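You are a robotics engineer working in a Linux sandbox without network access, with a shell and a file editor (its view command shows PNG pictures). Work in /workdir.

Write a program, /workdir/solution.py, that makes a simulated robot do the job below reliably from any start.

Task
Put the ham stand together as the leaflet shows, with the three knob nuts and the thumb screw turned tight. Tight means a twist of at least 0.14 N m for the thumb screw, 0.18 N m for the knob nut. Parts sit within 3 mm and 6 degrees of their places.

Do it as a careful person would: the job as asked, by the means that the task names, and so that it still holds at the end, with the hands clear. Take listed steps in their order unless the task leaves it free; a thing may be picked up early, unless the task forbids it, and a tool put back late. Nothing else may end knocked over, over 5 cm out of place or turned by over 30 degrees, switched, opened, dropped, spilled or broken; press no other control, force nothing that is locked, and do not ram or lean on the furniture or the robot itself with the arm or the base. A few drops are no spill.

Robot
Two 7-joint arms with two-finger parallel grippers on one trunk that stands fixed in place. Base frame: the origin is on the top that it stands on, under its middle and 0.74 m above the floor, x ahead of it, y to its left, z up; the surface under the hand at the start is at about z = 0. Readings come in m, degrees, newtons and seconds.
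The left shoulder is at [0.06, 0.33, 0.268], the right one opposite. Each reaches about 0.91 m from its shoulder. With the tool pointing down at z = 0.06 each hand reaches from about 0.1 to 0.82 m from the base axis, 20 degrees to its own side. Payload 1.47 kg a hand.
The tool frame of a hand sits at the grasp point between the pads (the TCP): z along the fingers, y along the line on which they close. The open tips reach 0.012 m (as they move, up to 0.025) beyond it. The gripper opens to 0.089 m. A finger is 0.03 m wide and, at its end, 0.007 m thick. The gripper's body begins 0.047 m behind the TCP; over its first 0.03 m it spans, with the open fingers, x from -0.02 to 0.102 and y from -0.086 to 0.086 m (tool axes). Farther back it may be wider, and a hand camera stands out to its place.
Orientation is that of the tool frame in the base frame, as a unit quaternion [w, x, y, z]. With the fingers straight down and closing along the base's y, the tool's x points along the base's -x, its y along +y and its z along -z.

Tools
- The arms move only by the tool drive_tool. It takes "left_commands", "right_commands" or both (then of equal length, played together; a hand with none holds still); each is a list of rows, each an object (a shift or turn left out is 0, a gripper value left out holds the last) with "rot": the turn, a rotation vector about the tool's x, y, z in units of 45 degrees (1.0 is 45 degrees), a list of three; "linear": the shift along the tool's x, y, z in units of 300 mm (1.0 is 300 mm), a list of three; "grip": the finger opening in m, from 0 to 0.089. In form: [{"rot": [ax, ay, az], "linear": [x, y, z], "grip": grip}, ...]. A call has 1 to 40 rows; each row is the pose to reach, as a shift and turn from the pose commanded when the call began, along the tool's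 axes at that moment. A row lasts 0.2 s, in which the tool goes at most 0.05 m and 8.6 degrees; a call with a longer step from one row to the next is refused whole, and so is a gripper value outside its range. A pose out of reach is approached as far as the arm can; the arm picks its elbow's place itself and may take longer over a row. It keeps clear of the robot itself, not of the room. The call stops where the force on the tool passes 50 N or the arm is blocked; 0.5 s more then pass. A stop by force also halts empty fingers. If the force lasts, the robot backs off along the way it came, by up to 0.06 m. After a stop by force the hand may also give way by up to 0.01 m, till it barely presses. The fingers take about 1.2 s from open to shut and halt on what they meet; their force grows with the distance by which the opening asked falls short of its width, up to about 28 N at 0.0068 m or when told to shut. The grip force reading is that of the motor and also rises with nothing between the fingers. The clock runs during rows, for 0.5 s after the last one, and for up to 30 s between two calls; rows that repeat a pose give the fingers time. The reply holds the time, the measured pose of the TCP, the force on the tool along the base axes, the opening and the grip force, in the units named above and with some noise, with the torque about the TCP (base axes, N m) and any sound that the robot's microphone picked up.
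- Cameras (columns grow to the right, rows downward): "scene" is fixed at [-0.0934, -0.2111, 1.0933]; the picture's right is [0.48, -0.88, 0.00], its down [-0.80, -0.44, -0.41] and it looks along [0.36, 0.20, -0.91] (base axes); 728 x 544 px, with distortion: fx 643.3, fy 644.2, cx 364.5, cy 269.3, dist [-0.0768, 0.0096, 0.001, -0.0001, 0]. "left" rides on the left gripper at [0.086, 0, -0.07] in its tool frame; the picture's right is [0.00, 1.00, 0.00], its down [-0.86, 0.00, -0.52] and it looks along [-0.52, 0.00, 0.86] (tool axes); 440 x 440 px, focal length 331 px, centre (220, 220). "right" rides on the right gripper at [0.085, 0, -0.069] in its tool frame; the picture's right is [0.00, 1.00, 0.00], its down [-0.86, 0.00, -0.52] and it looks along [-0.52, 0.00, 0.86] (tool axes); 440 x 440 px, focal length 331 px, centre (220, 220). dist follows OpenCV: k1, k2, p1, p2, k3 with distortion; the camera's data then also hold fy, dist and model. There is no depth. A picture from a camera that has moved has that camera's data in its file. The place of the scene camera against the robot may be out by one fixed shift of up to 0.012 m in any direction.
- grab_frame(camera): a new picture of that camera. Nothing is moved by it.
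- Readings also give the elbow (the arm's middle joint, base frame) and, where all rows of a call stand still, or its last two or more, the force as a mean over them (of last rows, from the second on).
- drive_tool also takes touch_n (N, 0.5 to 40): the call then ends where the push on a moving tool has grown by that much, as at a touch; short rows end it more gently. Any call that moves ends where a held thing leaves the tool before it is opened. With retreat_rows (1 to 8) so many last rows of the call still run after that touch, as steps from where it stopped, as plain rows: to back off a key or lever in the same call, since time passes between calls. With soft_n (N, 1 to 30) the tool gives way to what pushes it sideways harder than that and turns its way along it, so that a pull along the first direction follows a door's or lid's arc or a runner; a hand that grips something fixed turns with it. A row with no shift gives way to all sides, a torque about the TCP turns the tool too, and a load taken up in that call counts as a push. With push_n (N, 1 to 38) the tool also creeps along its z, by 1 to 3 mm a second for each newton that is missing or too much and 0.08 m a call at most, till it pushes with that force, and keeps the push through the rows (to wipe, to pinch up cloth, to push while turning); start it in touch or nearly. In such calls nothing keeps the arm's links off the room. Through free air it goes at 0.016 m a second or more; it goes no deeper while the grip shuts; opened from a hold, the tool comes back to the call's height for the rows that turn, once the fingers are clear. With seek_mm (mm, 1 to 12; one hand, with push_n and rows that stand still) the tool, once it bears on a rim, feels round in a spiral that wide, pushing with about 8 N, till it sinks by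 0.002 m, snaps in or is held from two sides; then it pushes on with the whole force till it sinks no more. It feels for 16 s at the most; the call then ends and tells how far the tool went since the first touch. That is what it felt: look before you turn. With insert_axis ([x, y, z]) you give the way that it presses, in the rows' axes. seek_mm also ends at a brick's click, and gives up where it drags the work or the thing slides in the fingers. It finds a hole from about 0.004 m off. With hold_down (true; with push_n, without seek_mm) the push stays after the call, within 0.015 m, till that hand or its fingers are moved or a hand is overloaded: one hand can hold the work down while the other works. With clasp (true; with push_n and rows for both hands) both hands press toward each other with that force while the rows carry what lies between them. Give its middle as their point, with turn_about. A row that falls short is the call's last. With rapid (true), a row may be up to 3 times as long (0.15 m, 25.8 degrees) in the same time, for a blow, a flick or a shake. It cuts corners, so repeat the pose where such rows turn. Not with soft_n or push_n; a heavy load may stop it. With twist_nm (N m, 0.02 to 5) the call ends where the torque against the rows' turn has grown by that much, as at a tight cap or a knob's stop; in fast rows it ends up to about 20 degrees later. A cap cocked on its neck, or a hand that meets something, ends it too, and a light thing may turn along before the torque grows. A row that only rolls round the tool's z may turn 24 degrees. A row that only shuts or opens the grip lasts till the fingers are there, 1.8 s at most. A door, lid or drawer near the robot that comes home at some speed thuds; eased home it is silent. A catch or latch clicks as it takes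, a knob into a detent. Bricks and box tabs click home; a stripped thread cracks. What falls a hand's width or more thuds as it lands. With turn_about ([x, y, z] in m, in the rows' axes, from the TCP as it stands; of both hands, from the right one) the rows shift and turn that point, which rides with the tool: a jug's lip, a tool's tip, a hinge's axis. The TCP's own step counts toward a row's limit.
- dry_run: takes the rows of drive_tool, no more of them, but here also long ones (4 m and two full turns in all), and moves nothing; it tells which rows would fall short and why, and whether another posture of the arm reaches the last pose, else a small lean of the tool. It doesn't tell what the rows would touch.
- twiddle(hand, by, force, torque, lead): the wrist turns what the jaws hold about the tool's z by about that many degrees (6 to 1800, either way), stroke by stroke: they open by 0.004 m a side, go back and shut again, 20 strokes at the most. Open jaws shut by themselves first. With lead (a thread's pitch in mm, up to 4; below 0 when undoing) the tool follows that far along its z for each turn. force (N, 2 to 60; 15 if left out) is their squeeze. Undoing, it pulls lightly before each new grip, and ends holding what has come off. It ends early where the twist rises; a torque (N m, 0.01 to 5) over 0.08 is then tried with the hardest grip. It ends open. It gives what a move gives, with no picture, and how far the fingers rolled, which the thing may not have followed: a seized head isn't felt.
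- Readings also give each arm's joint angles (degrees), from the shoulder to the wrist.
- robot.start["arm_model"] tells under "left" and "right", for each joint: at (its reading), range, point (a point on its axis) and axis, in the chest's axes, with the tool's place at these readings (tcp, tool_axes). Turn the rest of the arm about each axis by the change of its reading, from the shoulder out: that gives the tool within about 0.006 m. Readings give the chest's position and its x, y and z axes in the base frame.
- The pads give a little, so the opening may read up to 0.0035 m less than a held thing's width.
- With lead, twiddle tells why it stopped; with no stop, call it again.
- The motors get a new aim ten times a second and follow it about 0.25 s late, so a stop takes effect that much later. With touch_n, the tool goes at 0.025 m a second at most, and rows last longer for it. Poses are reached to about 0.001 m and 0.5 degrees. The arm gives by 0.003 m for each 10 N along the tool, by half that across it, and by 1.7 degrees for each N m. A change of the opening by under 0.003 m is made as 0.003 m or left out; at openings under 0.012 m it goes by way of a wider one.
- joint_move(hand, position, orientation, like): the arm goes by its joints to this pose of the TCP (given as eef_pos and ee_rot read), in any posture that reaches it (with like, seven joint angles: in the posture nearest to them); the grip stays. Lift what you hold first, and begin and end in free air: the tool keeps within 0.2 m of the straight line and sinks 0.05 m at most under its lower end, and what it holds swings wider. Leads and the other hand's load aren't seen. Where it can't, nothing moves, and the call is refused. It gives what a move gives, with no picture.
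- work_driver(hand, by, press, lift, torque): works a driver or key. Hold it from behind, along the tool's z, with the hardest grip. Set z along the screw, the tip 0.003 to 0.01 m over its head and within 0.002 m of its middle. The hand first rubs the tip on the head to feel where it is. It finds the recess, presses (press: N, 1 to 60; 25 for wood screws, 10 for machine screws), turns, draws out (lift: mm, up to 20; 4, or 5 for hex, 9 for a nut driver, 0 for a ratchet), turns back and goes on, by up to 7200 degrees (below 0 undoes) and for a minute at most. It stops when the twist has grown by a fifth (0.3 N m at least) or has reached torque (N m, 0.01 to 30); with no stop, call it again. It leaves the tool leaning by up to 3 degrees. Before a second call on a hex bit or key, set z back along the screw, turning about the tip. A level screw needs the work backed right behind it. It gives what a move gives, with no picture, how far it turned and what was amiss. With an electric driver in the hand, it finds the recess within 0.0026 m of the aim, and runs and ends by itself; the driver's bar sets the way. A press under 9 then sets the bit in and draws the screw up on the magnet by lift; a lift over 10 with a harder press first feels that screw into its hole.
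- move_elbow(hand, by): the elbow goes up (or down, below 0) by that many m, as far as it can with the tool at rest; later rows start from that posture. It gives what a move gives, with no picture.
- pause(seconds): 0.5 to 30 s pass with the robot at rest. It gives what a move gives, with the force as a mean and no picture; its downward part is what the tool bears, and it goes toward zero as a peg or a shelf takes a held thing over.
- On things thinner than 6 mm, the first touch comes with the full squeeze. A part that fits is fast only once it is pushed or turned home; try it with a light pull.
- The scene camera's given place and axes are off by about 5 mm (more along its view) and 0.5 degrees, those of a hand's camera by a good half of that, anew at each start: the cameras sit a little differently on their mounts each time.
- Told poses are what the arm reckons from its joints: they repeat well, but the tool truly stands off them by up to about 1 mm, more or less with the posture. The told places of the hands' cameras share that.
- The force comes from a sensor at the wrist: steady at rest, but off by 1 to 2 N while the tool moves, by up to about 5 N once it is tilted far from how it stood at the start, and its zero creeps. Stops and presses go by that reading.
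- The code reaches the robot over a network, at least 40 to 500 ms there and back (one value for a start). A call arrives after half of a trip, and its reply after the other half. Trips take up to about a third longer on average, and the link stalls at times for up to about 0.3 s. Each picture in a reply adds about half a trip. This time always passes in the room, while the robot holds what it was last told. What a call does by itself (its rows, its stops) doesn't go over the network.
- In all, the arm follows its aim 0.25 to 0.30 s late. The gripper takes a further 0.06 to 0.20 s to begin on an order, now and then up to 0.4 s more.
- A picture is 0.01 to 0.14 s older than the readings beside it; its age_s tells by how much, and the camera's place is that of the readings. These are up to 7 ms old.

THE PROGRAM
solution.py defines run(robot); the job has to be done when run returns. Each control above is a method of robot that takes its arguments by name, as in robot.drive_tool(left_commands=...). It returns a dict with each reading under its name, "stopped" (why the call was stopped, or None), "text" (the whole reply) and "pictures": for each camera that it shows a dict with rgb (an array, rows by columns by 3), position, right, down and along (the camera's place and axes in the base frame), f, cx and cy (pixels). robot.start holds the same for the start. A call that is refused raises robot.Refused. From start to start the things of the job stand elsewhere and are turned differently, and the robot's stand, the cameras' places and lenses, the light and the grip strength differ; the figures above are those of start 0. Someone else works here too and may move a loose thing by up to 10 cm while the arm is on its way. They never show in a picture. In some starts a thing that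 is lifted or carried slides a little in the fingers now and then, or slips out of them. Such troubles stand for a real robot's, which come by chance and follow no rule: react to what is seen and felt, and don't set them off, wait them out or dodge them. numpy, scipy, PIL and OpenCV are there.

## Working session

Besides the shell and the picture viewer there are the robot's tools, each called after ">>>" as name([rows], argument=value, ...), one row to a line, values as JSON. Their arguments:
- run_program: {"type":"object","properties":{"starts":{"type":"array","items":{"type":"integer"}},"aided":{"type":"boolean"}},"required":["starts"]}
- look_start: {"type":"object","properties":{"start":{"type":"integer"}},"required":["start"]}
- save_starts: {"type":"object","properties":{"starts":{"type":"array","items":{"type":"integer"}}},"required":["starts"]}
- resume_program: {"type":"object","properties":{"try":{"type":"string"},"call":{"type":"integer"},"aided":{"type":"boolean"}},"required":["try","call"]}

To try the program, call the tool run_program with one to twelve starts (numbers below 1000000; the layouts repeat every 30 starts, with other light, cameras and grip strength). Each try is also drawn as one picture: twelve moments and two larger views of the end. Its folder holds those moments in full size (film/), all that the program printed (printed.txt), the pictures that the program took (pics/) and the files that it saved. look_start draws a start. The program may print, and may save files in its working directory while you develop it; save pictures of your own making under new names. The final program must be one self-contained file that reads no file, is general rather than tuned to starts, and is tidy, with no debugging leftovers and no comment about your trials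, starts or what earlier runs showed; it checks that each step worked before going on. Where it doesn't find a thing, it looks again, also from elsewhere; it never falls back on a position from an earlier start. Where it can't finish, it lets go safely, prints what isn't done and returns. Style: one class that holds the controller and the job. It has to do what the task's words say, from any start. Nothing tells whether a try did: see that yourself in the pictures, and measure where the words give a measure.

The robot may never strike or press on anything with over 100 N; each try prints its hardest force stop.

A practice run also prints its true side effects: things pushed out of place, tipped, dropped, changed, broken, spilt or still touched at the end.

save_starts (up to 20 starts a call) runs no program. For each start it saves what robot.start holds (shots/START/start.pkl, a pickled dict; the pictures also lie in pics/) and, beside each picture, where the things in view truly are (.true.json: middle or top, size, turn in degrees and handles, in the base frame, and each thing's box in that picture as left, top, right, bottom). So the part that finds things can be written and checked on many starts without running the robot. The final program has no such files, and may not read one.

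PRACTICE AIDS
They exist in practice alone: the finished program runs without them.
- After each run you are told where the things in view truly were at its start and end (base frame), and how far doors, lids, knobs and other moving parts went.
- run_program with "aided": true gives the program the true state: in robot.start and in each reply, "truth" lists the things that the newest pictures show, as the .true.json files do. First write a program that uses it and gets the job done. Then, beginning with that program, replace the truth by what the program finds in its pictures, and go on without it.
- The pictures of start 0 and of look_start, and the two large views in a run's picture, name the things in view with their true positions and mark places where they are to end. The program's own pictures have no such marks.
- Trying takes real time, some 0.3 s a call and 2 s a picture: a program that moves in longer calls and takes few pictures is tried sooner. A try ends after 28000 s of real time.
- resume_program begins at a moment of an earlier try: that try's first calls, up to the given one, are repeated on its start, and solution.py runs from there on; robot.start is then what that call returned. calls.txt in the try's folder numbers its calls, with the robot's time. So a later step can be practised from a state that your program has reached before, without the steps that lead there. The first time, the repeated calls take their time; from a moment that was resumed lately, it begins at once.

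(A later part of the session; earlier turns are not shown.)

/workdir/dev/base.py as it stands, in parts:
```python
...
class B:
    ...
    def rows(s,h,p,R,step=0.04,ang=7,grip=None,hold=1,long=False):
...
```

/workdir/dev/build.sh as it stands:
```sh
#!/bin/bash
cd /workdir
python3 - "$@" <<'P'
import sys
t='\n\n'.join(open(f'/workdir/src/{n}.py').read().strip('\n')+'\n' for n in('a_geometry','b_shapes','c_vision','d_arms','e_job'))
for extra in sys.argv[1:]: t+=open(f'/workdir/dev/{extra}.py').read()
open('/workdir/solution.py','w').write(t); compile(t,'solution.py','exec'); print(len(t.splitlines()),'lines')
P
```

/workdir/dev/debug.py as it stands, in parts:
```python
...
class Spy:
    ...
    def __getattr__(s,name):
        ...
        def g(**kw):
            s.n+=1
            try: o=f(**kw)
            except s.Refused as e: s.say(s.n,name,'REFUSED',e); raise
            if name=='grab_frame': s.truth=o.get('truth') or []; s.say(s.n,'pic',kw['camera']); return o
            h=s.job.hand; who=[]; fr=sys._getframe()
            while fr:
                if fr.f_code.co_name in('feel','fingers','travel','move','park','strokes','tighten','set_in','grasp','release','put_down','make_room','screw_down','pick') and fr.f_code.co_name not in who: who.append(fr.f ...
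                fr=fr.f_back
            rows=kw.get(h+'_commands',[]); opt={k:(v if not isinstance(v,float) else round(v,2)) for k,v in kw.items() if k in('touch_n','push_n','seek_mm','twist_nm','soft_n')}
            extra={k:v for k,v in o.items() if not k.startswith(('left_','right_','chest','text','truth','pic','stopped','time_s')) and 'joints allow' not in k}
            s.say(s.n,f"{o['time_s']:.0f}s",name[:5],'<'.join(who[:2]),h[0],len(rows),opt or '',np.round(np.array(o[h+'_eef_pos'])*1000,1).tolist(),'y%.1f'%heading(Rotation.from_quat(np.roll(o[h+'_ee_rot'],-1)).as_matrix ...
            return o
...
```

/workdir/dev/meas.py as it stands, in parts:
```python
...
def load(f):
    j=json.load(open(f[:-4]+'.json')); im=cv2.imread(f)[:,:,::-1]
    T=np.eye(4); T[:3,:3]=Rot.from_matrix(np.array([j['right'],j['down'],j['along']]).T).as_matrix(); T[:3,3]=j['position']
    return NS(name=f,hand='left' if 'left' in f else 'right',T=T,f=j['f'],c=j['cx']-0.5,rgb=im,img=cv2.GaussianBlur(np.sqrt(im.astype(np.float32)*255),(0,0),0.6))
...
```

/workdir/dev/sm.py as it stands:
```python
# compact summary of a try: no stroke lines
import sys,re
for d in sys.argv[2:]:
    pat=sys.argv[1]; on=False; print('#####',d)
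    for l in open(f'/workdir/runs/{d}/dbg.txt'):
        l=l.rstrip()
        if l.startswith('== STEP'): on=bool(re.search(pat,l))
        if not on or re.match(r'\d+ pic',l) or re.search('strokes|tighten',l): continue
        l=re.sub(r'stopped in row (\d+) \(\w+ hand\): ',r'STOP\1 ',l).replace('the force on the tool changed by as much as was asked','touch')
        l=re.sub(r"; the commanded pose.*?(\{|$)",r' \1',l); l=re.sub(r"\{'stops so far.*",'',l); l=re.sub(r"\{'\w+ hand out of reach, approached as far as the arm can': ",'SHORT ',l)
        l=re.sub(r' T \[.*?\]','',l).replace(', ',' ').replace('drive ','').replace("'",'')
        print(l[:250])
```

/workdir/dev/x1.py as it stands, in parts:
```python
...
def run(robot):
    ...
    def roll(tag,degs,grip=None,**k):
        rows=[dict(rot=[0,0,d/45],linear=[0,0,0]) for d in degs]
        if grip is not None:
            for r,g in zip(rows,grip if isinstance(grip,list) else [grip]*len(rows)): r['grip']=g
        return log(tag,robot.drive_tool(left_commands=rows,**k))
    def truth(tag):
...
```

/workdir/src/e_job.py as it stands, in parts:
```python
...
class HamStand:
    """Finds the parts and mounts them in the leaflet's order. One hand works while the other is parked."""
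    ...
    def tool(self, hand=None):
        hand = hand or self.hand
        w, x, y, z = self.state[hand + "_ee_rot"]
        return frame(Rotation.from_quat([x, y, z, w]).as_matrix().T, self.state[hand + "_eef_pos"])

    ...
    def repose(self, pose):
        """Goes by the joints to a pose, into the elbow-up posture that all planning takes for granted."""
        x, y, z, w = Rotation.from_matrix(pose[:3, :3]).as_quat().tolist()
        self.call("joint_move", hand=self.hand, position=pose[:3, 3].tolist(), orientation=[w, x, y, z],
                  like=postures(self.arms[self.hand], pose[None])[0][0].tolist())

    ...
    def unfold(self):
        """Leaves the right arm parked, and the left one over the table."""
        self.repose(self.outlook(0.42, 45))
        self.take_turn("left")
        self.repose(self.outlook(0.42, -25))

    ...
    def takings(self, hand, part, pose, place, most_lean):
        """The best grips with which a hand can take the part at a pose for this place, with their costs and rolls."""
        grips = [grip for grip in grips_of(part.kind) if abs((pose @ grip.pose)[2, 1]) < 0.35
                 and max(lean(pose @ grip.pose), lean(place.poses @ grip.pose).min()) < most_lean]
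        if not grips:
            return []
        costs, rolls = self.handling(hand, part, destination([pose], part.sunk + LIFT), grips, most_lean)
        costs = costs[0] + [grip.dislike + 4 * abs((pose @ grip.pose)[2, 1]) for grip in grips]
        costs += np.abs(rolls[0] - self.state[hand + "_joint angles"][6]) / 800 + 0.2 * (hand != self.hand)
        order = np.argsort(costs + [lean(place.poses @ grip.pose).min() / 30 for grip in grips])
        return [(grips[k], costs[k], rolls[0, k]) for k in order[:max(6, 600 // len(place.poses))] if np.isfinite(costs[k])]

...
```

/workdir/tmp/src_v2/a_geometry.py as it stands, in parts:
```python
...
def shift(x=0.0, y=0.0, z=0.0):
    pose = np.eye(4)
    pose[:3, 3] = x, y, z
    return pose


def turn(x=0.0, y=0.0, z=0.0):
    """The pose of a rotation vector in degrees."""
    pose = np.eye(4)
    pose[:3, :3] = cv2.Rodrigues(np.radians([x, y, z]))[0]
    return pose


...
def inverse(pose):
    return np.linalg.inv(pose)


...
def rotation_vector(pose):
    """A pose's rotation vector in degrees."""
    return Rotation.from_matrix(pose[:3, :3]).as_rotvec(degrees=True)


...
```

```bash
cd /workdir && python3 dev/sm.py 'square arm' 014_start63 | cut -c1-230 | head -70; for d in runs/014*; do echo $d $(grep -o "w 0.03[01][0-9]* 2[0-9.]*\|w 0.03[01][0-9]* 3[0-9.]*\|w 0.03[01][0-9]* 1[0-9.]*" $d/dbg.txt | awk '{print int($3)}' | sort -n | uniq -c | sort -rn | head -2); done;  for d in runs/01[123]*; do echo $d $(grep -o "w 0.0[0-9]* [1-4][0-9][0-9.]*" $d/dbg.txt 2>/dev/null| awk '{print int($3)}' | sort -n | uniq -c | sort -rn | head -1); done | awk 'NF>1'
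```

```text
##### 014_start63
== STEP square arm after call 1869
-- grasp arm left lean 0 > 0 w 0.022
1870 3534s travel<park r 29  [155.3 -870.6 353.0] y-79.9 F [-0.1 0.1 -0.2] w 0.0554 0.0 j [22 -54 77]
1871 3537s joint travel<park r 0  [155.8 -871.3 350.1] y-80.0 F [0.3 0.1 -0.5] w 0.0554 0.0 j [15 -2 78]
1872 3541s travel<grasp l 15  [254.8 425.0 216.2] y-0.5 F [0.2 1.2 -0.1] w 0.0385 0.1 j [-57 13 160]
   fit 62 arm  0.88/0.88 L307 [0.1 -0.2 -0.0] 0.9d err [0.7 0.1 -0.6] yaw0 tilt 0/0
1874 3543s move<grasp l 3  [254.8 425.6 172.2] y0.1 F [-0.2 1.2 -0.1] w 0.0385 0.1 j [-55 14 167]
   fit 63 arm  0.83/0.88 L402 [-0.2 0.2 -0.0] 0.7d err [0.5 0.4 -0.7] yaw-0 tilt 0/0
1876 3545s move<grasp l 2  [255.0 424.7 172.4] y-0.3 F [0.0 1.1 -0.4] w 0.0385 0.0 j [-55 14 167]
1877 3547s feel<grasp l 9 {touch_n: 6} [255.3 425.6 136.4] y-0.3 F [-0.1 1.4 0.0] w 0.0385 0.1 j [-52 17 172]
1878 3549s fingers<grasp l 1  [255.4 425.6 136.6] y-0.3 F [0.07 1.17 -0.05] w 0.022 27.9 j [-52 17 172]
1879 3551s feel<pick l 7 {touch_n: 12} [255.2 425.5 166.7] y-0.5 F [-0.1 1.1 -1.3] w 0.022 27.7 j [-55 15 168]
1880 3553s move<pick l 5  [255.6 425.1 216.7] y-0.3 F [0.0 1.0 -1.0] w 0.022 27.9 j [-56 14 160]
1881 3558s travel<set_in l 16  [302.1 201.5 293.5] y-95.9 F [0.0 1.3 -1.0] w 0.022 28.0 j [-46 22 141]
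   fit 64 arm held 0.81/0.84 L593 [-0.1 1.3 -0.6] 0.5d err [0.5 1.3 -0.4] yaw0 tilt 1/0
   fit 65 board  0.96/0.96 L575 [0.8 0.0 0.2] 0.0d err [0.2 0.3 -0.2] yaw-0 tilt 0/0
   fit 66 column  0.87/0.87 L697 [0.7 -1.0 0.0] 0.3d err [0.4 0.3 0.6] yaw-0 tilt 0/0
1883 3560s move<set_in l 3  [304.7 200.9 252.5] y-96.6 F [0.1 1.0 -1.2] w 0.022 27.8 j [-45 24 147]
   fit 67 arm held 0.83/0.83 L584 [-0.0 0.3 -0.3] 0.1d err [0.9 1.5 -1.7] yaw-0 tilt 0/0
   fit 68 board  0.96/0.96 L1214 [0.2 -0.1 0.2] 0.0d err [0.3 0.2 -0.0] yaw-0 tilt 0/0
   fit 69 column  0.85/0.85 L1462 [0.1 -0.0 0.0] 0.1d err [0.5 0.2 0.8] yaw-0 tilt 0/0
1885 3562s move<set_in l 2  [303.8 199.7 247.9] y-96.2 F [0.0 1.4 -1.1] w 0.022 27.7 j [-45 25 148]
   above [-0.2 -0.6 82.8]
1886 3565s feel<set_in l 8 {touch_n: 6} [304.0 198.9 243.6] y-96.2 F [-0.3 1.2 0.3] w 0.022 27.8 j [-45 25 148] STOP8 touch 
   above [0.6 -0.3 78.5]
1887 3582s set_in l 3 {push_n: 10 seek_mm: 4} [307.1 199.3 242.0] y-96.0 F [-0.7 1.33 6.93] w 0.022 28.0 j [-44 24 148]  {the left tool went since the first touch: [0.0027 0.0006 -0.0014]}
   above [-1.4 2.1 76.9]
1888 3599s set_in l 3 {push_n: 10 seek_mm: 4} [304.8 201.4 240.1] y-99.3 F [-1.24 1.72 6.95] w 0.022 28.0 j [-44 22 149]  {the left tool went since the first touch: [-0.0022 0.0023 -0.0019]}
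   above [-1.8 0.9 75.0]
1889 3601s move<set_in l 2  [304.2 202.4 261.7] y-99.2 F [0.2 1.1 -1.0] w 0.022 28.1 j [-44 20 146]
!! TROUBLE the square arm did not go in
== STEP square arm after call 1889
1890 3602s travel<set_in l 2  [304.0 199.2 294.6] y-96.5 F [0.2 1.3 -1.2] w 0.022 27.6 j [-44 20 140]
   fit 70 arm held 0.63/0.83 L597 [0.1 -2.9 3.0] 3.5d err [0.3 1.1 -0.6] yaw-0 tilt 3/3
   fit 71 board  0.97/0.97 L597 [-0.0 0.2 0.1] 0.1d err [0.3 0.4 0.1] yaw-0 tilt 0/0
   fit 72 column  0.84/0.84 L671 [-0.1 -0.1 -0.0] 0.1d err [0.7 0.3 0.9] yaw-0 tilt 0/0
1892 3605s move<set_in l 3  [304.5 198.5 250.7] y-96.0 F [0.3 1.0 -0.8] w 0.022 28.4 j [-44 24 146]
   fit 73 arm held 0.84/0.84 L622 [-0.0 -0.1 0.0] 0.1d err [0.4 1.1 -0.5] yaw0 tilt 0/1
   fit 74 board  0.96/0.96 L1218 [-0.0 -0.2 0.2] 0.1d err [0.3 0.3 0.3] yaw-0 tilt 0/0
   fit 75 column  0.83/0.83 L1465 [0.0 0.1 -0.0] 0.1d err [0.5 0.2 1.1] yaw-0 tilt 0/0
1894 3607s move<set_in l 2  [303.7 198.4 244.6] y-96.6 F [0.2 1.3 -0.9] w 0.022 28.0 j [-43 25 147]
   above [0.6 -0.4 82.3]
1895 3610s feel<set_in l 8 {touch_n: 6} [305.0 198.5 238.0] y-96.6 F [0.3 1.2 -1.0] w 0.022 27.7 j [-43 25 148]
   above [-1.0 0.7 75.7]
1896 3614s feel<set_in l 16 {touch_n: 6} [303.8 199.1 166.7] y-96.1 F [0.7 4.4 -0.2] w 0.022 28.2 j [-39 30 157]
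   above [-1.1 -0.9 4.4]
1897 3616s feel<set_in l 9 {touch_n: 6} [303.6 199.0 160.4] y-96.2 F [0.5 3.4 0.8] w 0.022 27.6 j [-38 30 158] STOP8 touch 
   above [-1.3 -0.3 -1.9]
1898 3617s fingers<release l 1  [303.8 198.0 160.6] y-96.2 F [0.16 1.87 0.09] w 0.0346 0.1 j [-38 30 158]
1899 3619s move<release l 5  [303.1 193.5 240.5] y-96.2 F [0.3 0.9 -0.3] w 0.0346 0.0 j [-43 25 148]
   fit 76 arm  0.90/0.90 L265 [0.0 -0.1 -0.8] 0.2d err [0.5 0.1 0.3] yaw-0 tilt 0/0
   misfit square arm [0.1 0.1 -0.8] 0.2
runs/014_start60 676 27 269 26
runs/014_start61 260 25 189 24
runs/014_start63 535 27 352 26
runs/014_start64 152 27 56 28
runs/014_start68 268 23 180 22
runs/014_start84 480 21 301 20
runs/013_start17 12 27
runs/013_start19 14 21
runs/013_start2 9 25
runs/013_start6 17 27
```

```bash
cd /workdir && for d in runs/014* runs/013*; do echo "## $d"; grep -A12 "feel<set_in" $d/dbg.txt | grep "seek_mm" | sed 's/; the commanded pose is now the measured one//' | cut -c1-330; done
```

```text
## runs/014_start60
1988 3188s drive set_in r 3 {'push_n': 10, 'seek_mm': 4} [276.9, -95.4, 80.0] y-6.0 F [-0.97, -0.89, 5.4] T [-0.07, 0.02, 0.04] w 0.0441 27.7 j [-13, 3, 158] stopped in row 3 (right hand): it sank and bears again, or is held from two sides {'the right tool went since the first touch': [0.0009, -0.0027, 0.0]}
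2007 3231s drive set_in r 3 {'push_n': 10, 'seek_mm': 4} [292.2, 79.2, 49.8] y-4.9 F [-0.29, -0.1, 6.97] T [0.11, 0.02, 0.03] w 0.0562 27.9 j [17, 14, 129]  {'the right tool went since the first touch': [-0.0049, -0.0065, -0.003]}
2027 3272s drive set_in r 3 {'push_n': 10, 'seek_mm': 4} [293.6, 77.6, 50.5] y-5.8 F [-0.44, 0.68, 7.12] T [-0.11, -0.09, 0.09] w 0.0562 27.6 j [17, 15, 129] stopped in row 3 (right hand): it sank and bears again, or is held from two sides {'the right tool went since the first touch': [0.0, -0.0027, -0.0025]}
2047 3312s drive set_in r 3 {'push_n': 10, 'seek_mm': 4} [295.5, 72.2, 50.4] y-6.2 F [-0.44, -0.3, 6.9] T [0.08, 0.05, 0.53] w 0.0562 28.5 j [17, 16, 129]  {'the right tool went since the first touch': [0.0016, -0.0077, -0.003]}
## runs/014_start61
1520 3059s drive set_in r 3 {'push_n': 10, 'seek_mm': 4} [294.2, -222.4, 52.0] y-90.3 F [-0.43, -0.76, 7.58] T [0.03, 0.09, 0.07] w 0.0028 22.7 j [-22, 27, 171] stopped in row 3 (right hand): it sank and bears again, or is held from two sides {'the right tool went since the first touch': [-0.0005, 0.0002, -0.0079]}
## runs/014_start63
1193 2316s drive set_in l 3 {'push_n': 10, 'seek_mm': 4} [293.8, 7.8, 60.0] y-92.1 F [-1.48, 0.75, 3.39] T [0.02, -0.12, 0.01] w 0.05 27.8 j [4, 2, 144] stopped in row 3 (left hand): it sank and bears again, or is held from two sides {'the left tool went since the first touch': [0.0009, -0.0017, -0.0321]}
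1887 3582s drive set_in l 3 {'push_n': 10, 'seek_mm': 4} [307.1, 199.3, 242.0] y-96.0 F [-0.7, 1.33, 6.93] T [0.17, 0.2, 0.05] w 0.022 28.0 j [-44, 24, 148]  {'the left tool went since the first touch': [0.0027, 0.0006, -0.0014]}
1888 3599s drive set_in l 3 {'push_n': 10, 'seek_mm': 4} [304.8, 201.4, 240.1] y-99.3 F [-1.24, 1.72, 6.95] T [-0.2, 0.08, 0.03] w 0.022 28.0 j [-44, 22, 149]  {'the left tool went since the first touch': [-0.0022, 0.0023, -0.0019]}
## runs/014_start64
336 736s drive set_in r 3 {'push_n': 10, 'seek_mm': 4} [293.9, 58.6, 90.3] y44.9 F [-1.37, 0.58, 8.57] T [-0.14, -0.03, -0.05] w 0.0312 27.6 j [9, 20, 132] stopped in row 3 (right hand): it sank and bears again, or is held from two sides {'the right tool went since the first touch': [-0.0003, -0.0018, -0.0004]}
## runs/014_start68
973 1874s drive set_in l 3 {'push_n': 10, 'seek_mm': 4} [290.1, 182.5, 152.2] y-88.5 F [-0.81, 1.34, 2.51] T [0.19, -0.01, -0.02] w 0.022 24.1 j [-35, 0, 161] stopped in row 3 (left hand): it sank and bears again, or is held from two sides {'the left tool went since the first touch': [-0.0002, 0.0019, -0.0277], 'stops so far': 1
1458 3106s drive set_in r 3 {'push_n': 10, 'seek_mm': 4} [289.1, 64.3, 55.5] y0.3 F [-0.1, 0.11, 7.95] T [-0.09, 0.13, -0.03] w 0.0027 20.8 j [13, 0, 133] stopped in row 3 (right hand): it sank and bears again, or is held from two sides {'the right tool went since the first touch': [-0.0002, -0.0032, -0.0004], 'stops so far': 1}
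1459 3124s drive set_in r 3 {'push_n': 10, 'seek_mm': 4} [287.5, 60.0, 54.0] y0.8 F [0.79, 1.03, 7.63] T [-0.06, -0.1, -0.1] w 0.0027 21.1 j [12, 1, 136]  {'the right tool went since the first touch': [-0.0018, -0.0045, -0.0015], 'stops so far': 1}
## runs/014_start84
544 1059s drive set_in r 3 {'push_n': 10, 'seek_mm': 4} [357.1, 182.8, 74.6] y13.9 F [0.85, 0.15, 7.92] T [-0.07, 0.17, 0.02] w 0.0312 21.8 j [35, 16, 95] stopped in row 3 (right hand): it sank and bears again, or is held from two sides {'the right tool went since the first touch': [0.0022, -0.0019, -0.0052]}
1638 3244s drive set_in r 3 {'push_n': 10, 'seek_mm': 4} [275.5, -92.8, 74.7] y-5.5 F [0.71, 2.13, 6.56] T [-0.34, 0.2, -0.22] w 0.044 21.3 j [-15, 9, 166]  {'the right tool went since the first touch': [0.0085, -0.0084, -0.0017]}
## runs/013_start17
## runs/013_start19
## runs/013_start2
## runs/013_start6
53 123s drive set_in l 3 {'push_n': 10, 'seek_mm': 4} [262.1, 353.1, 105.6] y-0.4 F [-0.77, -0.21, 5.0] T [-0.01, -0.09, -0.01] w 0.0301 28.2 j3 3.6 stopped in row 3 (left hand): it sank and bears again, or is held from two sides {'the left tool went since the first touch': [-0.0039, -0.0007, -0.0175]}
```

```bash
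cd /workdir && for d in 014_start60 014_start61 014_start63 014_start64 014_start68 014_start84; do echo "## $d"; grep -v "pic " runs/$d/dbg.txt | grep -B1 -E "TROUBLE.*(fell short|refused|no free|no hand)" | grep -v "^--" | sed 's/; the commanded pose is now the measured one//; s/ F \[.*\] w/ w/' | cut -c1-420; done
```

```text
## 014_start60
!! TROUBLE there is no free way for the right hand
24 51s drive travel<grasp r 4  [238.2, 276.4, 250.8] y2.5 w 0.0464 0.0 j [29, 14, 75]  {'right hand out of reach, approached as far as the arm can': 'row 1 (row 1: the arm would meet the other arm; short by 0.017 m and 2.0 degrees)'}
!! TROUBLE the right hand fell short of a pose: out of reach
26 53s drive travel<grasp r 1  [238.2, 276.4, 250.8] y2.5 w 0.0464 0.0 j [29, 14, 75]  
!! TROUBLE the right hand fell short of a pose: out of reach
28 55s drive travel<grasp r 1  [238.2, 275.9, 251.3] y2.5 w 0.0464 0.0 j [29, 14, 75]  
!! TROUBLE the right hand fell short of a pose: out of reach
30 57s drive travel<grasp r 1  [238.2, 275.9, 251.3] y2.5 w 0.0464 0.1 j [29, 14, 75]  
!! TROUBLE the right hand fell short of a pose: out of reach
32 59s drive travel<grasp r 1  [238.3, 275.8, 251.7] y2.7 w 0.0464 0.0 j [29, 14, 75]  
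!! TROUBLE the right hand fell short of a pose: out of reach
1360 2194s drive travel<grasp l 4  [155.1, -142.8, 262.4] y16.4 w 0.0659 0.1 j [-30, 84, 109]  
!! TROUBLE the left hand fell short of a pose: out of reach
2050 3316s drive move<release r 4  [295.5, 71.9, 69.6] y-6.0 w 0.0671 0.1 j [14, 16, 129]  
!! TROUBLE the right hand fell short of a pose: out of reach
## 014_start61
965 1822s drive travel<screw_down l 4  [254.3, -298.2, 146.5] y10.4 w 0.0423 0.0 j [41, -4, 72]  
!! TROUBLE the left hand fell short of a pose: out of reach
967 joint_move REFUSED it found no way there; nothing moved
!! TROUBLE the robot refused a move: it found no way there; nothing moved
969 joint_move REFUSED it found no way there; nothing moved
!! TROUBLE the robot refused a move: it found no way there; nothing moved
971 joint_move REFUSED it found no way there; nothing moved
!! TROUBLE the robot refused a move: it found no way there; nothing moved
973 joint_move REFUSED it found no way there; nothing moved
!! TROUBLE the robot refused a move: it found no way there; nothing moved
975 joint_move REFUSED it found no way there; nothing moved
!! TROUBLE the robot refused a move: it found no way there; nothing moved
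978 1834s drive travel<park l 3  [245.5, -289.4, 160.6] y-44.0 w 0.0423 0.0 j [44, 33, 71]  {'left hand out of reach, approached as far as the arm can': 'row 2 (row 2: the arm would meet the other arm; short by 0.013 m and 1.0 degrees)'}
!! TROUBLE the left hand fell short of a pose: out of reach
981 1837s drive travel<park l 3  [244.9, -289.9, 160.0] y-44.0 w 0.0423 0.1 j [44, 32, 71]  
!! TROUBLE the left hand fell short of a pose: out of reach
984 1841s drive travel<park l 3  [245.1, -289.3, 165.9] y-44.0 w 0.0423 0.1 j [44, 34, 71]  {'left hand out of reach, approached as far as the arm can': 'row 3 (row 3: the arm would meet the other arm; short by 0.008 m and 0.0 degrees)'}
!! TROUBLE the left hand fell short of a pose: out of reach
987 1846s drive travel<park l 3  [244.7, -290.1, 166.7] y-43.9 w 0.0423 0.0 j [45, -38, 70]  
!! TROUBLE the left hand fell short of a pose: out of reach
990 1849s drive travel<park l 3  [245.0, -290.5, 169.1] y-43.7 w 0.0428 0.0 j [45, -39, 71]  
!! TROUBLE the left hand fell short of a pose: out of reach
993 1852s drive travel<park l 3  [245.5, -290.7, 170.6] y-43.6 w 0.0423 0.1 j [45, -39, 70]  
!! TROUBLE the left hand fell short of a pose: out of reach
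## 014_start63
## 014_start64
## 014_start68
922 1740s drive travel<grasp l 4  [328.6, -160.5, 216.7] y8.0 w 0.0656 0.1 j [24, 46, 96]  {'stops so far': 1}
!! TROUBLE the left hand fell short of a pose: stopped in row 37 (left hand): the arm was blocked (arm near the other arm)
925 1752s drive travel<grasp l 4  [148.4, -143.9, 358.1] y178.5 w 0.0656 0.0 j [22, 96, 94]  {'stops so far': 1}
!! TROUBLE the left hand fell short of a pose: out of reach
928 1762s drive travel<grasp l 4  [147.2, -143.9, 358.0] y-1.8 w 0.0656 0.0 j [1, 54, 95]  {'stops so far': 1}
!! TROUBLE the left hand fell short of a pose: out of reach
931 1772s drive travel<grasp l 4  [147.6, -145.1, 358.2] y178.9 w 0.0656 0.1 j [29, 98, 93]  {'stops so far': 1}
!! TROUBLE the left hand fell short of a pose: out of reach
934 1783s drive travel<grasp l 4  [147.7, -145.4, 357.6] y-1.3 w 0.0656 0.0 j [2, 57, 94]  {'stops so far': 1}
!! TROUBLE the left hand fell short of a pose: out of reach
937 1793s drive travel<grasp l 4  [148.5, -144.5, 357.8] y178.5 w 0.0656 0.1 j [38, 103, 92]  {'stops so far': 1}
!! TROUBLE the left hand fell short of a pose: out of reach
943 1815s drive travel<grasp r 4  [257.3, 272.9, 281.1] y120.1 w 0.0472 0.1 j [44, 52, 58]  {'right hand out of reach, approached as far as the arm can': 'row 1 (row 1: the arm would meet the other arm; short by 0.018 m and 2.0 degrees)', 'stops so far': 1}
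!! TROUBLE the right hand fell short of a pose: out of reach
945 1818s drive travel<grasp r 1  [257.4, 272.9, 281.1] y120.1 w 0.0472 0.0 j [44, 52, 58]  {'stops so far': 1}
!! TROUBLE the right hand fell short of a pose: out of reach
947 1820s drive travel<grasp r 1  [257.4, 272.9, 281.1] y120.1 w 0.0472 0.1 j [44, 52, 58]  {'stops so far': 1}
!! TROUBLE the right hand fell short of a pose: out of reach
949 1823s drive travel<grasp r 4  [257.7, 288.5, 243.3] y100.0 w 0.0472 0.0 j [46, 47, 58]  {'right hand out of reach, approached as far as the arm can': 'row 1 (row 1: the arm would meet the other arm; short by 0.004 m and 2.0 degrees)', 'stops so far': 1}
!! TROUBLE the right hand fell short of a pose: out of reach
951 1826s drive travel<grasp r 1  [257.8, 289.2, 243.6] y100.0 w 0.0472 0.0 j [44, 40, 58]  {'stops so far': 1}
!! TROUBLE the right hand fell short of a pose: out of reach
953 1829s drive travel<grasp r 1  [257.7, 289.2, 243.5] y100.0 w 0.0472 0.0 j [44, 40, 58]  {'stops so far': 1}
!! TROUBLE the right hand fell short of a pose: out of reach
1462 3129s drive move<release r 4  [287.2, 59.3, 73.6] y0.8 w 0.014 0.0 j [9, 2, 135]  {'stops so far': 1}
!! TROUBLE the right hand fell short of a pose: out of reach
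## 014_start84
24 51s drive travel<grasp r 4  [283.9, 212.3, 359.2] y60.4 w 0.0465 0.1 j [14, 10, 80]  
!! TROUBLE the right hand fell short of a pose: out of reach
```

```bash
cd /workdir && python3 dev/sm.py 'column|cradle block' 014_start60 | grep -v "fit\|above" | cut -c1-200 | head -80
```

```text
##### 014_start60
== STEP column after call 3
4 13s travel l 7  [243.4 10.8 451.6] y-59.9 F [-0.1 -1.0 -0.2] w 0.0889 0.1 j [-38 12 120]
6 15s travel l 7  [393.9 174.6 452.4] y-25.2 F [0.2 -0.8 -0.2] w 0.0889 0.0 j [-36 1 120]
8 17s travel l 7  [421.5 394.0 452.1] y10.1 F [0.8 -0.3 -0.4] w 0.0889 0.0 j [-37 -10 120]
10 20s travel l 7  [320.6 589.7 452.7] y45.1 F [1.1 0.4 -0.3] w 0.0889 0.0 j [-40 -20 119]
12 23s travel<park l 11  [155.6 872.4 350.5] y79.7 F [0.1 -0.1 0.0] w 0.0889 0.1 j [24 -56 77]
13 25s joint travel<park l 0  [155.3 871.4 349.7] y80.2 F [0.2 -0.3 -0.2] w 0.0889 0.1 j [15 -2 78]
14 28s travel r 11  [321.5 -590.6 451.0] y-45.1 F [-0.3 -0.4 -0.4] w 0.0889 0.0 j [-36 -1 120]
16 30s travel r 7  [422.1 -392.7 453.2] y-10.0 F [0.1 -0.4 -0.6] w 0.0889 0.0 j [-37 10 120]
18 33s travel r 7  [393.4 -174.9 451.8] y25.1 F [0.3 -0.5 -0.5] w 0.0889 0.0 j [-40 20 119]
20 35s travel r 7  [243.3 -10.3 452.3] y59.9 F [0.5 -0.2 -0.1] w 0.0889 0.2 j [-45 28 118]
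21 37s joint travel r 0  [243.5 -11.0 451.2] y60.0 F [0.5 -0.2 0.1] w 0.0889 0.0 j [-36 1 120]
STOCK True cpu 9.1
    leaflet [630.8 -30.3 0.5] -89 0.84
    tray [319.7 -335.0 0.0] 0 0.81
    rack [304.7 424.8 0.0] 0 0.80
    board [294.6 49.8 0.0] -90 0.70 err [-0.4 -0.2 0.0] yaw0 tilt 0/0
    arm [254.8 425.1 4.1] 89 0.93 err [-0.2 0.0 -0.4] yaw-1 tilt 0/0
    hoop [339.9 424.5 5.6] 90 0.88 err [-0.3 -0.4 -0.4] yaw-0 tilt 0/0
    column [211.0 317.9 0.0] 80 0.89 err [-0.0 -0.1 -0.5] yaw-0 tilt 0/0
    block [196.7 -224.4 0.0] 17 0.90 err [-0.3 -0.4 0.0] yaw-0 tilt 0/0
    dish [451.5 -201.3 0.0] 7 0.90 err [-0.5 0.7 0.0] yaw0 tilt 0/0
    cradle [403.2 -446.3 0.0] 74 0.84 err [0.2 0.7 -0.5] yaw0 tilt 0/0
    screw [445.8 -308.7 0.0] 26 0.80 err [-0.2 0.3 0.0] yaw-2 tilt 0/0
    nut [126.4 75.1 0.0] 38 0.84 err [-0.6 0.1 -0.5] yaw-1 tilt 0/0
    nut [60.4 86.8 0.0] 36 0.84 err [-0.6 -0.2 -0.5] yaw1 tilt 0/0
    nut [476.5 34.5 0.0] 33 0.83 err [-0.5 -0.5 -0.5] yaw-0 tilt 0/0
-- grasp column right lean 0 > 0 w 0.03
!! TROUBLE there is no free way for the right hand
== STEP column after call 22
-- grasp column right lean 0 > 0 w 0.03
23 50s travel<grasp r 14  [238.2 276.7 250.4] y2.4 F [0.2 0.2 0.2] w 0.0464 0.2 j [30 14 75]  SHORT row 11 (row 11: the arm would meet the other arm; short by 0.017 m and 2.0 degrees)}
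24 51s travel<grasp r 4  [238.2 276.4 250.8] y2.5 F [0.0 -0.2 0.0] w 0.0464 0.0 j [29 14 75]  SHORT row 1 (row 1: the arm would meet the other arm; short by 0.017 m and 2.0 degrees)}
!! TROUBLE the right hand fell short of a pose: out of reach
== STEP column after call 24
-- grasp column right lean 0 > 0 w 0.03
25 52s travel<grasp r 4  [238.2 276.4 250.8] y2.5 F [0.0 -0.2 0.0] w 0.0464 0.1 j [29 14 75]  SHORT row 1 (row 1: the arm would meet the other arm; short by 0.033 m and 5.0 degrees)}
26 53s travel<grasp r 1  [238.2 276.4 250.8] y2.5 F [0.03 -0.21 0.02] w 0.0464 0.0 j [29 14 75]
!! TROUBLE the right hand fell short of a pose: out of reach
== STEP column after call 26
-- grasp column right lean 0 > 0 w 0.03
27 54s travel<grasp r 11  [237.7 277.8 249.1] y4.0 F [0.0 -0.1 -0.2] w 0.0464 0.1 j [30 14 75]  SHORT row 1 (row 1: the arm would meet the other arm; short by 0.008 m and 6.0 degrees)}
28 55s travel<grasp r 1  [238.2 275.9 251.3] y2.5 F [0.0 -0.2 0.0] w 0.0464 0.0 j [29 14 75]
!! TROUBLE the right hand fell short of a pose: out of reach
== STEP column after call 28
-- grasp column right lean 0 > 0 w 0.03
29 56s travel<grasp r 4  [238.2 275.9 251.3] y2.5 F [0.0 -0.2 0.1] w 0.0464 0.1 j [29 14 75]  SHORT row 1 (row 1: the arm would meet the other arm; short by 0.034 m and 5.0 degrees)}
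30 57s travel<grasp r 1  [238.2 275.9 251.3] y2.5 F [0.02 -0.16 0.03] w 0.0464 0.1 j [29 14 75]
!! TROUBLE the right hand fell short of a pose: out of reach
== STEP column after call 30
-- grasp column right lean 0 > 0 w 0.03
31 58s travel<grasp r 11  [237.1 277.9 248.2] y4.6 F [-0.1 -0.1 0.2] w 0.0464 0.2 j [30 14 75]  SHORT row 1 (row 1: the arm would meet the other arm; short by 0.007 m and 5.0 degrees)}
32 59s travel<grasp r 1  [238.3 275.8 251.7] y2.7 F [0.1 -0.1 0.0] w 0.0464 0.0 j [29 14 75]
!! TROUBLE the right hand fell short of a pose: out of reach
!!!! FAILED column
== STEP cradle block after call 1354
-- grasp block left lean 0 > 0 w 0.05
1355 2177s travel<park r 29  [451.4 -734.7 335.4] y-26.1 F [0.2 0.6 0.2] w 0.0429 0.0 j [22 -41 76]
1356 2180s travel<park r 9  [161.2 -871.8 353.5] y-79.7 F [0.0 0.2 0.4] w 0.0429 0.0 j [24 -56 76]
1357 2182s joint travel<park r 0  [155.8 -871.5 350.2] y-79.9 F [0.0 0.4 0.2] w 0.0429 0.0 j [15 -3 78]
1358 2191s travel<grasp l 40  [151.0 -121.2 297.6] y16.4 F [-0.5 -0.3 0.2] w 0.0659 0.1 j [-39 75 106]
1359 2192s travel<grasp l 6  [170.2 -214.8 139.4] y16.6 F [-0.4 -0.4 -0.1] w 0.0659 0.1 j [-44 111 101]  SHORT row 5 (row 5: the arm would meet the other arm; short by 0.032 m and 0.0 degrees)}
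1360 2194s travel<grasp l 4  [155.1 -142.8 262.4] y16.4 F [0.0 -0.4 0.1] w 0.0659 0.1 j [-30 84 109]
!! TROUBLE the left hand fell short of a pose: out of reach
== STEP cradle block after call 1360
-- grasp block left lean 0 > 0 w 0.05
1361 2196s travel<grasp l 6  [230.1 -213.5 113.3] y16.6 F [-0.2 -0.3 0.1] w 0.0659 0.0 j [-47 116 99]
1362 2200s joint travel<grasp l 0  [230.4 -214.7 113.6] y16.9 F [0.0 -0.4 0.2] w 0.0659 0.0 j [26 1 102]
1364 2201s move<grasp l 3  [231.1 -214.0 68.7] y15.7 F [-0.1 -0.2 0.0] w 0.0659 0.0 j [30 1 103]
1366 2203s move<grasp l 2  [230.9 -214.4 68.9] y16.8 F [-0.2 -0.3 -0.1] w 0.0659 0.1 j [30 1 103]
1367 2205s feel<grasp l 9 {touch_n: 6} [230.9 -213.7 33.2] y16.4 F [-0.2 -0.2 0.2] w 0.0659 0.1 j [34 1 104]
1368 2206s fingers<grasp l 1  [230.8 -214.1 33.7] y16.4 F [-0.06 0.06 0.43] w 0.0499 28.4 j [34 1 104]
1369 2208s move<pick l 5  [231.0 -213.6 83.6] y16.4 F [-0.1 0.0 -1.0] w 0.0499 28.1 j [29 1 103]
1370 2212s travel<set_in l 16  [285.1 -79.2 141.4] y-93.6 F [-0.5 -0.2 -1.0] w 0.0499 28.1 j [6 14 126]
1372 2214s move<set_in l 3  [285.4 -79.5 100.0] y-94.2 F [-0.3 -0.2 -1.0] w 0.0499 27.8 j [10 14 128]
1374 2216s move<set_in l 2  [285.2 -81.2 94.8] y-93.6 F [-0.2 -0.3 -0.9] w 0.0499 27.8 j [11 14 128]
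1375 2218s feel<set_in l 9 {touch_n: 6} [285.8 -79.2 86.4] y-94.2 F [-0.4 -0.6 -1.0] w 0.0499 28.4 j [12 14 128]
1376 2220s feel<set_in l 6 {touch_n: 6} [284.6 -79.3 63.3] y-94.2 F [-0.4 -0.5 -1.1] w 0.0499 27.8 j [15 14 129]
1377 2222s feel<set_in l 8 {touch_n: 6} [285.4 -80.3 59.6] y-94.2 F [-0.4 0.0 0.4] w 0.0499 27.3 j [15 14 129] STOP7 touch 
```

```bash
cd /workdir && cat > dev/x2.py <<'E'

import re, time, pickle
def run(robot):
    job=HamStand(robot); f=open('dbg.txt','w'); out=[]
    job.unfold()
    def probe(tag,centre,az,z,yaw,ln,far=0.30):
        P=[shift(*centre[:2])@turn(z=az)@shift(r,0,z)@turn(y=ln)@turn(z=yaw)@DOWN@turn(z=180) for r in np.arange(far,0.09,-0.006)]
        base=job.tool(); rows=[]
        for p in P:
            c=inverse(base)@p; rows.append({"rot":(rotation_vector(c)/45).tolist(),"linear":(c[:3,3]/0.3).tolist()})
        t=time.time()
        try: o=robot.dry_run(**{job.hand+'_commands':rows}); txt=o['text']
        except robot.Refused as e: txt='REF '+str(e)
        m=re.search(r'\(row (\d+): (.*?)[;)]',txt)
        r=far-0.006*(int(m.group(1))-1) if m else 0
        print(tag,'az',az,'z',z,'yaw',yaw,'lean',ln,'r %.3f'%r,m.group(2) if m else txt[:150].replace('\n',' '),'%.1fs'%(time.time()-t),file=f,flush=True)
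        out.append((tag,az,z,yaw,ln,P,int(m.group(1))-1 if m else None,txt,{h:job.state[h+'_joint angles'] for h in HANDS}))
        pickle.dump(out,open('probe.pkl','wb'))
    R,L=job.arms['right'].shoulder,job.arms['left'].shoulder
    def at(centre,az,r=0.33): job.repose(shift(*centre[:2])@turn(z=az)@shift(r,0,0.32)@DOWN@turn(z=180))
    for az in (0,-50):
        at(L,az)
        for z in (0.03,0.12,0.25):
            for yaw,ln in ((0,0),(90,0),(0,30)): probe('own',L,az,z,yaw,ln)
    for az in (0,50):
        at(np.zeros(3),az)
        for z in (0.03,0.2):
            for yaw in (0,90): probe('pole',np.zeros(3),az,z,yaw,0,0.24)
    for reach,bear in ((0.55,-80),(0.74,-95)):
        job.hand='right'; job.repose(shift(*R[:2])@turn(z=bear)@shift(reach,0,0.3)@turn(z=180)@DOWN); job.hand='left'
        print('parked',job.state['right_joint angles'],job.state['right_elbow'],file=f)
        for az in (10,40,75):
            at(R,az,0.33)
            for z in (0.03,0.12,0.25):
                for yaw,ln in ((0,0),(90,0)): probe('other%.2f'%reach,R,az,z,yaw,ln)
            probe('other%.2f'%reach,R,az,0.08,0,30)
E
dev/build.sh x2
```

```text
1575 lines
```

>>> run_program(starts=[0], aided=true)

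```text
start 0: the program crashed; ended at 32 s after 35 calls; force stops 0; side effects: none; picture: runs/016_start0/film.png
truly, at the start (base frame, m): ham stand board middle [0.295, 0.05, 0.029], turned -90.0 degrees; column middle [0.211, 0.318, 0.043], turned -100.0 degrees; square arm middle [0.255, 0.425, 0.067], turned -90.0 degrees; hoop middle [0.34, 0.425, 0.063], turned -90.0 degrees; cradle block middle [0.197, -0.224, 0.01], turned 17.0 degrees; swivel cradle middle [0.403, -0.447, 0.031], turned -106.0 degrees; drip dish middle [0.452, -0.202, 0.012], turned 7.0 degrees; knob nut middle [0.061, 0.087, 0.01], turned 35.0 degrees; knob nut middle [0.127, 0.075, 0.01], turned -21.0 degrees; knob nut middle [0.477, 0.035, 0.01], turned -87.0 degrees; thumb screw middle [0.446, -0.309, 0.019], turned -32.0 degrees; leaflet middle [0.632, -0.03, 0.133], turned -89.0 degrees
truly, at the end (base frame, m): ham stand board middle [0.295, 0.05, 0.029], turned -90.0 degrees; column middle [0.211, 0.318, 0.043], turned -100.0 degrees; square arm middle [0.255, 0.425, 0.067], turned -90.0 degrees; hoop middle [0.34, 0.425, 0.063], turned -90.0 degrees; cradle block middle [0.197, -0.224, 0.01], turned 17.0 degrees; swivel cradle middle [0.403, -0.447, 0.031], turned -106.0 degrees; drip dish middle [0.452, -0.202, 0.012], turned 7.0 degrees; knob nut middle [0.061, 0.087, 0.01], turned 35.0 degrees; knob nut middle [0.127, 0.075, 0.01], turned -21.0 degrees; knob nut middle [0.477, 0.035, 0.01], turned -87.0 degrees; thumb screw middle [0.446, -0.309, 0.019], turned -32.0 degrees
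Traceback (most recent call last):
  File "solution.py", line 1572, in run
    at(R,az,0.33)
    ~~^^^^^^^^^^^
  File "solution.py", line 1559, in at
    def at(centre,az,r=0.33): job.repose(shift(*centre[:2])@turn(z=az)@shift(r,0,0.32)@DOWN@turn(z=180))
                              ~~~~~~~~~~^^^^^^^^^^^^^^^^^^^^^^^^^^^^^^^^^^^^^^^^^^^^^^^^^^^^^^^^^^^^^^^^
  File "solution.py", line 1008, in repose
    self.call("joint_move", hand=self.hand, position=pose[:3, 3].tolist(), orientation=[w, x, y, z],
    ~~~~~~~~~^^^^^^^^^^^^^^^^^^^^^^^^^^^^^^^^^^^^^^^^^^^^^^^^^^^^^^^^^^^^^^^^^^^^^^^^^^^^^^^^^^^^^^^
  File "solution.py", line 950, in call
    raise RuntimeError(f"the robot refused a move: {refusal}") from None
RuntimeError: the robot refused a move: it found no way there; nothing moved
```

```bash
cd /workdir; cut -c1-200 runs/016_start0/dbg.txt; python3 -c "
import pickle
o=pickle.load(open('runs/016_start0/probe.pkl','rb')); print(o[0][7][:700])"
```

```text
own az 0 z 0.03 yaw 0 lean 0 r 0.168 joint 4 at its end (1 is at the shoulder 2.5s
own az 0 z 0.03 yaw 90 lean 0 r 0.168 joint 4 at its end (1 is at the shoulder 1.8s
own az 0 z 0.03 yaw 0 lean 30 r 0.000 every row is in reach 0.8s
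own az 0 z 0.12 yaw 0 lean 0 r 0.120 the arm would meet the robot's body 1.7s
own az 0 z 0.12 yaw 90 lean 0 r 0.150 the arm would meet the robot's body 2.4s
own az 0 z 0.12 yaw 0 lean 30 r 0.000 every row is in reach 0.8s
own az 0 z 0.25 yaw 0 lean 0 r 0.000 every row is in reach 0.9s
own az 0 z 0.25 yaw 90 lean 0 r 0.126 the arm would meet the robot's body 1.8s
own az 0 z 0.25 yaw 0 lean 30 r 0.000 every row is in reach 0.9s
own az -50 z 0.03 yaw 0 lean 0 r 0.174 the arm would meet the robot's body 2.4s
own az -50 z 0.03 yaw 90 lean 0 r 0.174 the arm would meet the robot's body 1.9s
own az -50 z 0.03 yaw 0 lean 30 r 0.000 every row is in reach 0.8s
own az -50 z 0.12 yaw 0 lean 0 r 0.120 the arm would meet the robot's body 1.6s
own az -50 z 0.12 yaw 90 lean 0 r 0.156 the arm would meet the robot's body 1.9s
own az -50 z 0.12 yaw 0 lean 30 r 0.000 every row is in reach 1.3s
own az -50 z 0.25 yaw 0 lean 0 r 0.000 every row is in reach 1.1s
own az -50 z 0.25 yaw 90 lean 0 r 0.126 the arm would meet the robot's body 2.0s
own az -50 z 0.25 yaw 0 lean 30 r 0.000 every row is in reach 0.8s
pole az 0 z 0.03 yaw 0 lean 0 r 0.000 every row is in reach 1.8s
pole az 0 z 0.03 yaw 90 lean 0 r 0.114 the arm would meet the robot's body 2.3s
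pole az 0 z 0.2 yaw 0 lean 0 r 0.000 every row is in reach 0.8s
pole az 0 z 0.2 yaw 90 lean 0 r 0.000 every row is in reach 0.9s
pole az 50 z 0.03 yaw 0 lean 0 r 0.000 every row is in reach 1.3s
pole az 50 z 0.03 yaw 90 lean 0 r 0.240 the arm would meet the robot's body 2.0s
pole az 50 z 0.2 yaw 0 lean 0 r 0.000 every row is in reach 0.8s
pole az 50 z 0.2 yaw 90 lean 0 r 0.240 the arm would meet the robot's body 2.7s
parked [-78.1, 14.4, -2.3, 87.0, 0.7, 78.7, -0.2] [0.0829, -0.4511, 0.539]
left hand would fall short: row 23, 24, 25, 26, 27, 28, 29, 30, 31, 32, 33, 34, 35 (row 23: joint 4 at its end (1 is at the shoulder); short by 0.006 m and 0.0 degrees; no clear posture reaches the last pose from here; it does with the tool turned by [-21.0, 21.0, 0.0] degrees about the base axes)
```

```bash
cd /workdir && python3 - <<'E'
s=open('dev/x2.py').read()
i=s.index("    for az in (0,-50):"); j=s.index("    for reach,bear in")
s=s[:i]+s[j:]
s=s.replace("def at(centre,az,r=0.33): job.repose(shift(*centre[:2])@turn(z=az)@shift(r,0,0.32)@DOWN@turn(z=180))","""def at(centre,az,r=0.33):
        try: job.repose(shift(*centre[:2])@turn(z=az)@shift(r,0,0.2)@DOWN@turn(z=180))
        except RuntimeError as e: print('at',az,e,file=f)""")
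s=s.replace("at(R,az,0.33)","at(R,az,0.28)").replace("far=0.30","far=0.28").replace("for az in (10,40,75)","for az in (75,45,15)").replace("for yaw,ln in ((0,0),(90,0)): probe('other","for yaw,ln in ((0,0),(90,0),(-90,0)): probe('other")
s=s.replace("probe('other%.2f'%reach,R,az,0.08,0,30)","probe('other%.2f'%reach,R,az,0.08,0,30); probe('other%.2f'%reach,R,az,0.08,0,15)\n        at(R,75,0.33)")
open('dev/x2.py','w').write(s)
E
dev/build.sh x2
```

```text
1570 lines
```

>>> run_program(starts=[0], aided=true)

```text
start 0: the program crashed; ended at 36 s after 42 calls; force stops 0; side effects: none; picture: runs/017_start0/film.png
truly, at the start (base frame, m): ham stand board middle [0.295, 0.05, 0.029], turned -90.0 degrees; column middle [0.211, 0.318, 0.043], turned -100.0 degrees; square arm middle [0.255, 0.425, 0.067], turned -90.0 degrees; hoop middle [0.34, 0.425, 0.063], turned -90.0 degrees; cradle block middle [0.197, -0.224, 0.01], turned 17.0 degrees; swivel cradle middle [0.403, -0.447, 0.031], turned -106.0 degrees; drip dish middle [0.452, -0.202, 0.012], turned 7.0 degrees; knob nut middle [0.061, 0.087, 0.01], turned 35.0 degrees; knob nut middle [0.127, 0.075, 0.01], turned -21.0 degrees; knob nut middle [0.477, 0.035, 0.01], turned -87.0 degrees; thumb screw middle [0.446, -0.309, 0.019], turned -32.0 degrees; leaflet middle [0.632, -0.03, 0.133], turned -89.0 degrees
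truly, at the end (base frame, m): ham stand board middle [0.295, 0.05, 0.029], turned -90.0 degrees; column middle [0.211, 0.318, 0.043], turned -100.0 degrees; square arm middle [0.255, 0.425, 0.067], turned -90.0 degrees; hoop middle [0.34, 0.425, 0.063], turned -90.0 degrees; cradle block middle [0.197, -0.224, 0.01], turned 17.0 degrees; swivel cradle middle [0.403, -0.447, 0.031], turned -106.0 degrees; drip dish middle [0.452, -0.202, 0.012], turned 7.0 degrees; knob nut middle [0.061, 0.087, 0.01], turned 35.0 degrees; knob nut middle [0.127, 0.075, 0.01], turned -21.0 degrees; knob nut middle [0.477, 0.035, 0.01], turned -87.0 degrees; thumb screw middle [0.446, -0.309, 0.019], turned -32.0 degrees
Traceback (most recent call last):
  File "solution.py", line 1563, in run
    job.hand='right'; job.repose(shift(*R[:2])@turn(z=bear)@shift(reach,0,0.3)@turn(z=180)@DOWN); job.hand='left'
                      ~~~~~~~~~~^^^^^^^^^^^^^^^^^^^^^^^^^^^^^^^^^^^^^^^^^^^^^^^^^^^^^^^^^^^^^^^^
  File "solution.py", line 1008, in repose
    self.call("joint_move", hand=self.hand, position=pose[:3, 3].tolist(), orientation=[w, x, y, z],
    ~~~~~~~~~^^^^^^^^^^^^^^^^^^^^^^^^^^^^^^^^^^^^^^^^^^^^^^^^^^^^^^^^^^^^^^^^^^^^^^^^^^^^^^^^^^^^^^^
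  File "solution.py", line 950, in call
    raise RuntimeError(f"the robot refused a move: {refusal}") from None
RuntimeError: the robot refused a move: it found no way there; nothing moved
```

```bash
cd /workdir; cut -c1-130 runs/017_start0/dbg.txt | sed 's/the arm would meet//'
```

```text
parked [-77.9, 14.4, -2.6, 87.2, 0.8, 78.5, -0.7] [0.0841, -0.4511, 0.5389]
other0.55 az 75 z 0.03 yaw 0 lean 0 r 0.112  the other arm 1.4s
other0.55 az 75 z 0.03 yaw 90 lean 0 r 0.280  the robot's body 1.7s
other0.55 az 75 z 0.03 yaw -90 lean 0 r 0.148  the robot's body 1.7s
other0.55 az 75 z 0.12 yaw 0 lean 0 r 0.118  the other arm 2.2s
other0.55 az 75 z 0.12 yaw 90 lean 0 r 0.280  the robot's body 2.0s
other0.55 az 75 z 0.12 yaw -90 lean 0 r 0.148  the other arm 1.8s
other0.55 az 75 z 0.25 yaw 0 lean 0 r 0.112  the other arm 1.3s
other0.55 az 75 z 0.25 yaw 90 lean 0 r 0.280  the robot's body 1.7s
other0.55 az 75 z 0.25 yaw -90 lean 0 r 0.136  the other arm 1.8s
other0.55 az 75 z 0.08 yaw 0 lean 30 r 0.000 every row is in reach 1.0s
other0.55 az 75 z 0.08 yaw 0 lean 15 r 0.094  the other arm 1.5s
other0.55 az 45 z 0.03 yaw 0 lean 0 r 0.142  the other arm 2.9s
other0.55 az 45 z 0.03 yaw 90 lean 0 r 0.202  the robot's body 2.1s
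other0.55 az 45 z 0.03 yaw -90 lean 0 r 0.154  the robot's body 2.1s
other0.55 az 45 z 0.12 yaw 0 lean 0 r 0.160  the other arm 1.7s
other0.55 az 45 z 0.12 yaw 90 lean 0 r 0.214  the robot's body 2.2s
other0.55 az 45 z 0.12 yaw -90 lean 0 r 0.154  the other arm 2.0s
other0.55 az 45 z 0.25 yaw 0 lean 0 r 0.154  the other arm 1.5s
other0.55 az 45 z 0.25 yaw 90 lean 0 r 0.214  the robot's body 2.0s
other0.55 az 45 z 0.25 yaw -90 lean 0 r 0.172  the other arm 1.9s
other0.55 az 45 z 0.08 yaw 0 lean 30 r 0.000 every row is in reach 0.8s
other0.55 az 45 z 0.08 yaw 0 lean 15 r 0.100  the other arm 1.5s
other0.55 az 15 z 0.03 yaw 0 lean 0 r 0.172  the other arm 3.4s
other0.55 az 15 z 0.03 yaw 90 lean 0 r 0.178  the other arm 2.3s
other0.55 az 15 z 0.03 yaw -90 lean 0 r 0.172  the other arm 2.1s
other0.55 az 15 z 0.12 yaw 0 lean 0 r 0.184  the other arm 1.6s
other0.55 az 15 z 0.12 yaw 90 lean 0 r 0.178  the other arm 2.7s
other0.55 az 15 z 0.12 yaw -90 lean 0 r 0.190  the other arm 2.4s
other0.55 az 15 z 0.25 yaw 0 lean 0 r 0.190  the other arm 1.9s
other0.55 az 15 z 0.25 yaw 90 lean 0 r 0.220  the other arm 2.1s
other0.55 az 15 z 0.25 yaw -90 lean 0 r 0.220  the other arm 2.7s
other0.55 az 15 z 0.08 yaw 0 lean 30 r 0.000 every row is in reach 0.8s
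other0.55 az 15 z 0.08 yaw 0 lean 15 r 0.124  the other arm 1.7s
```

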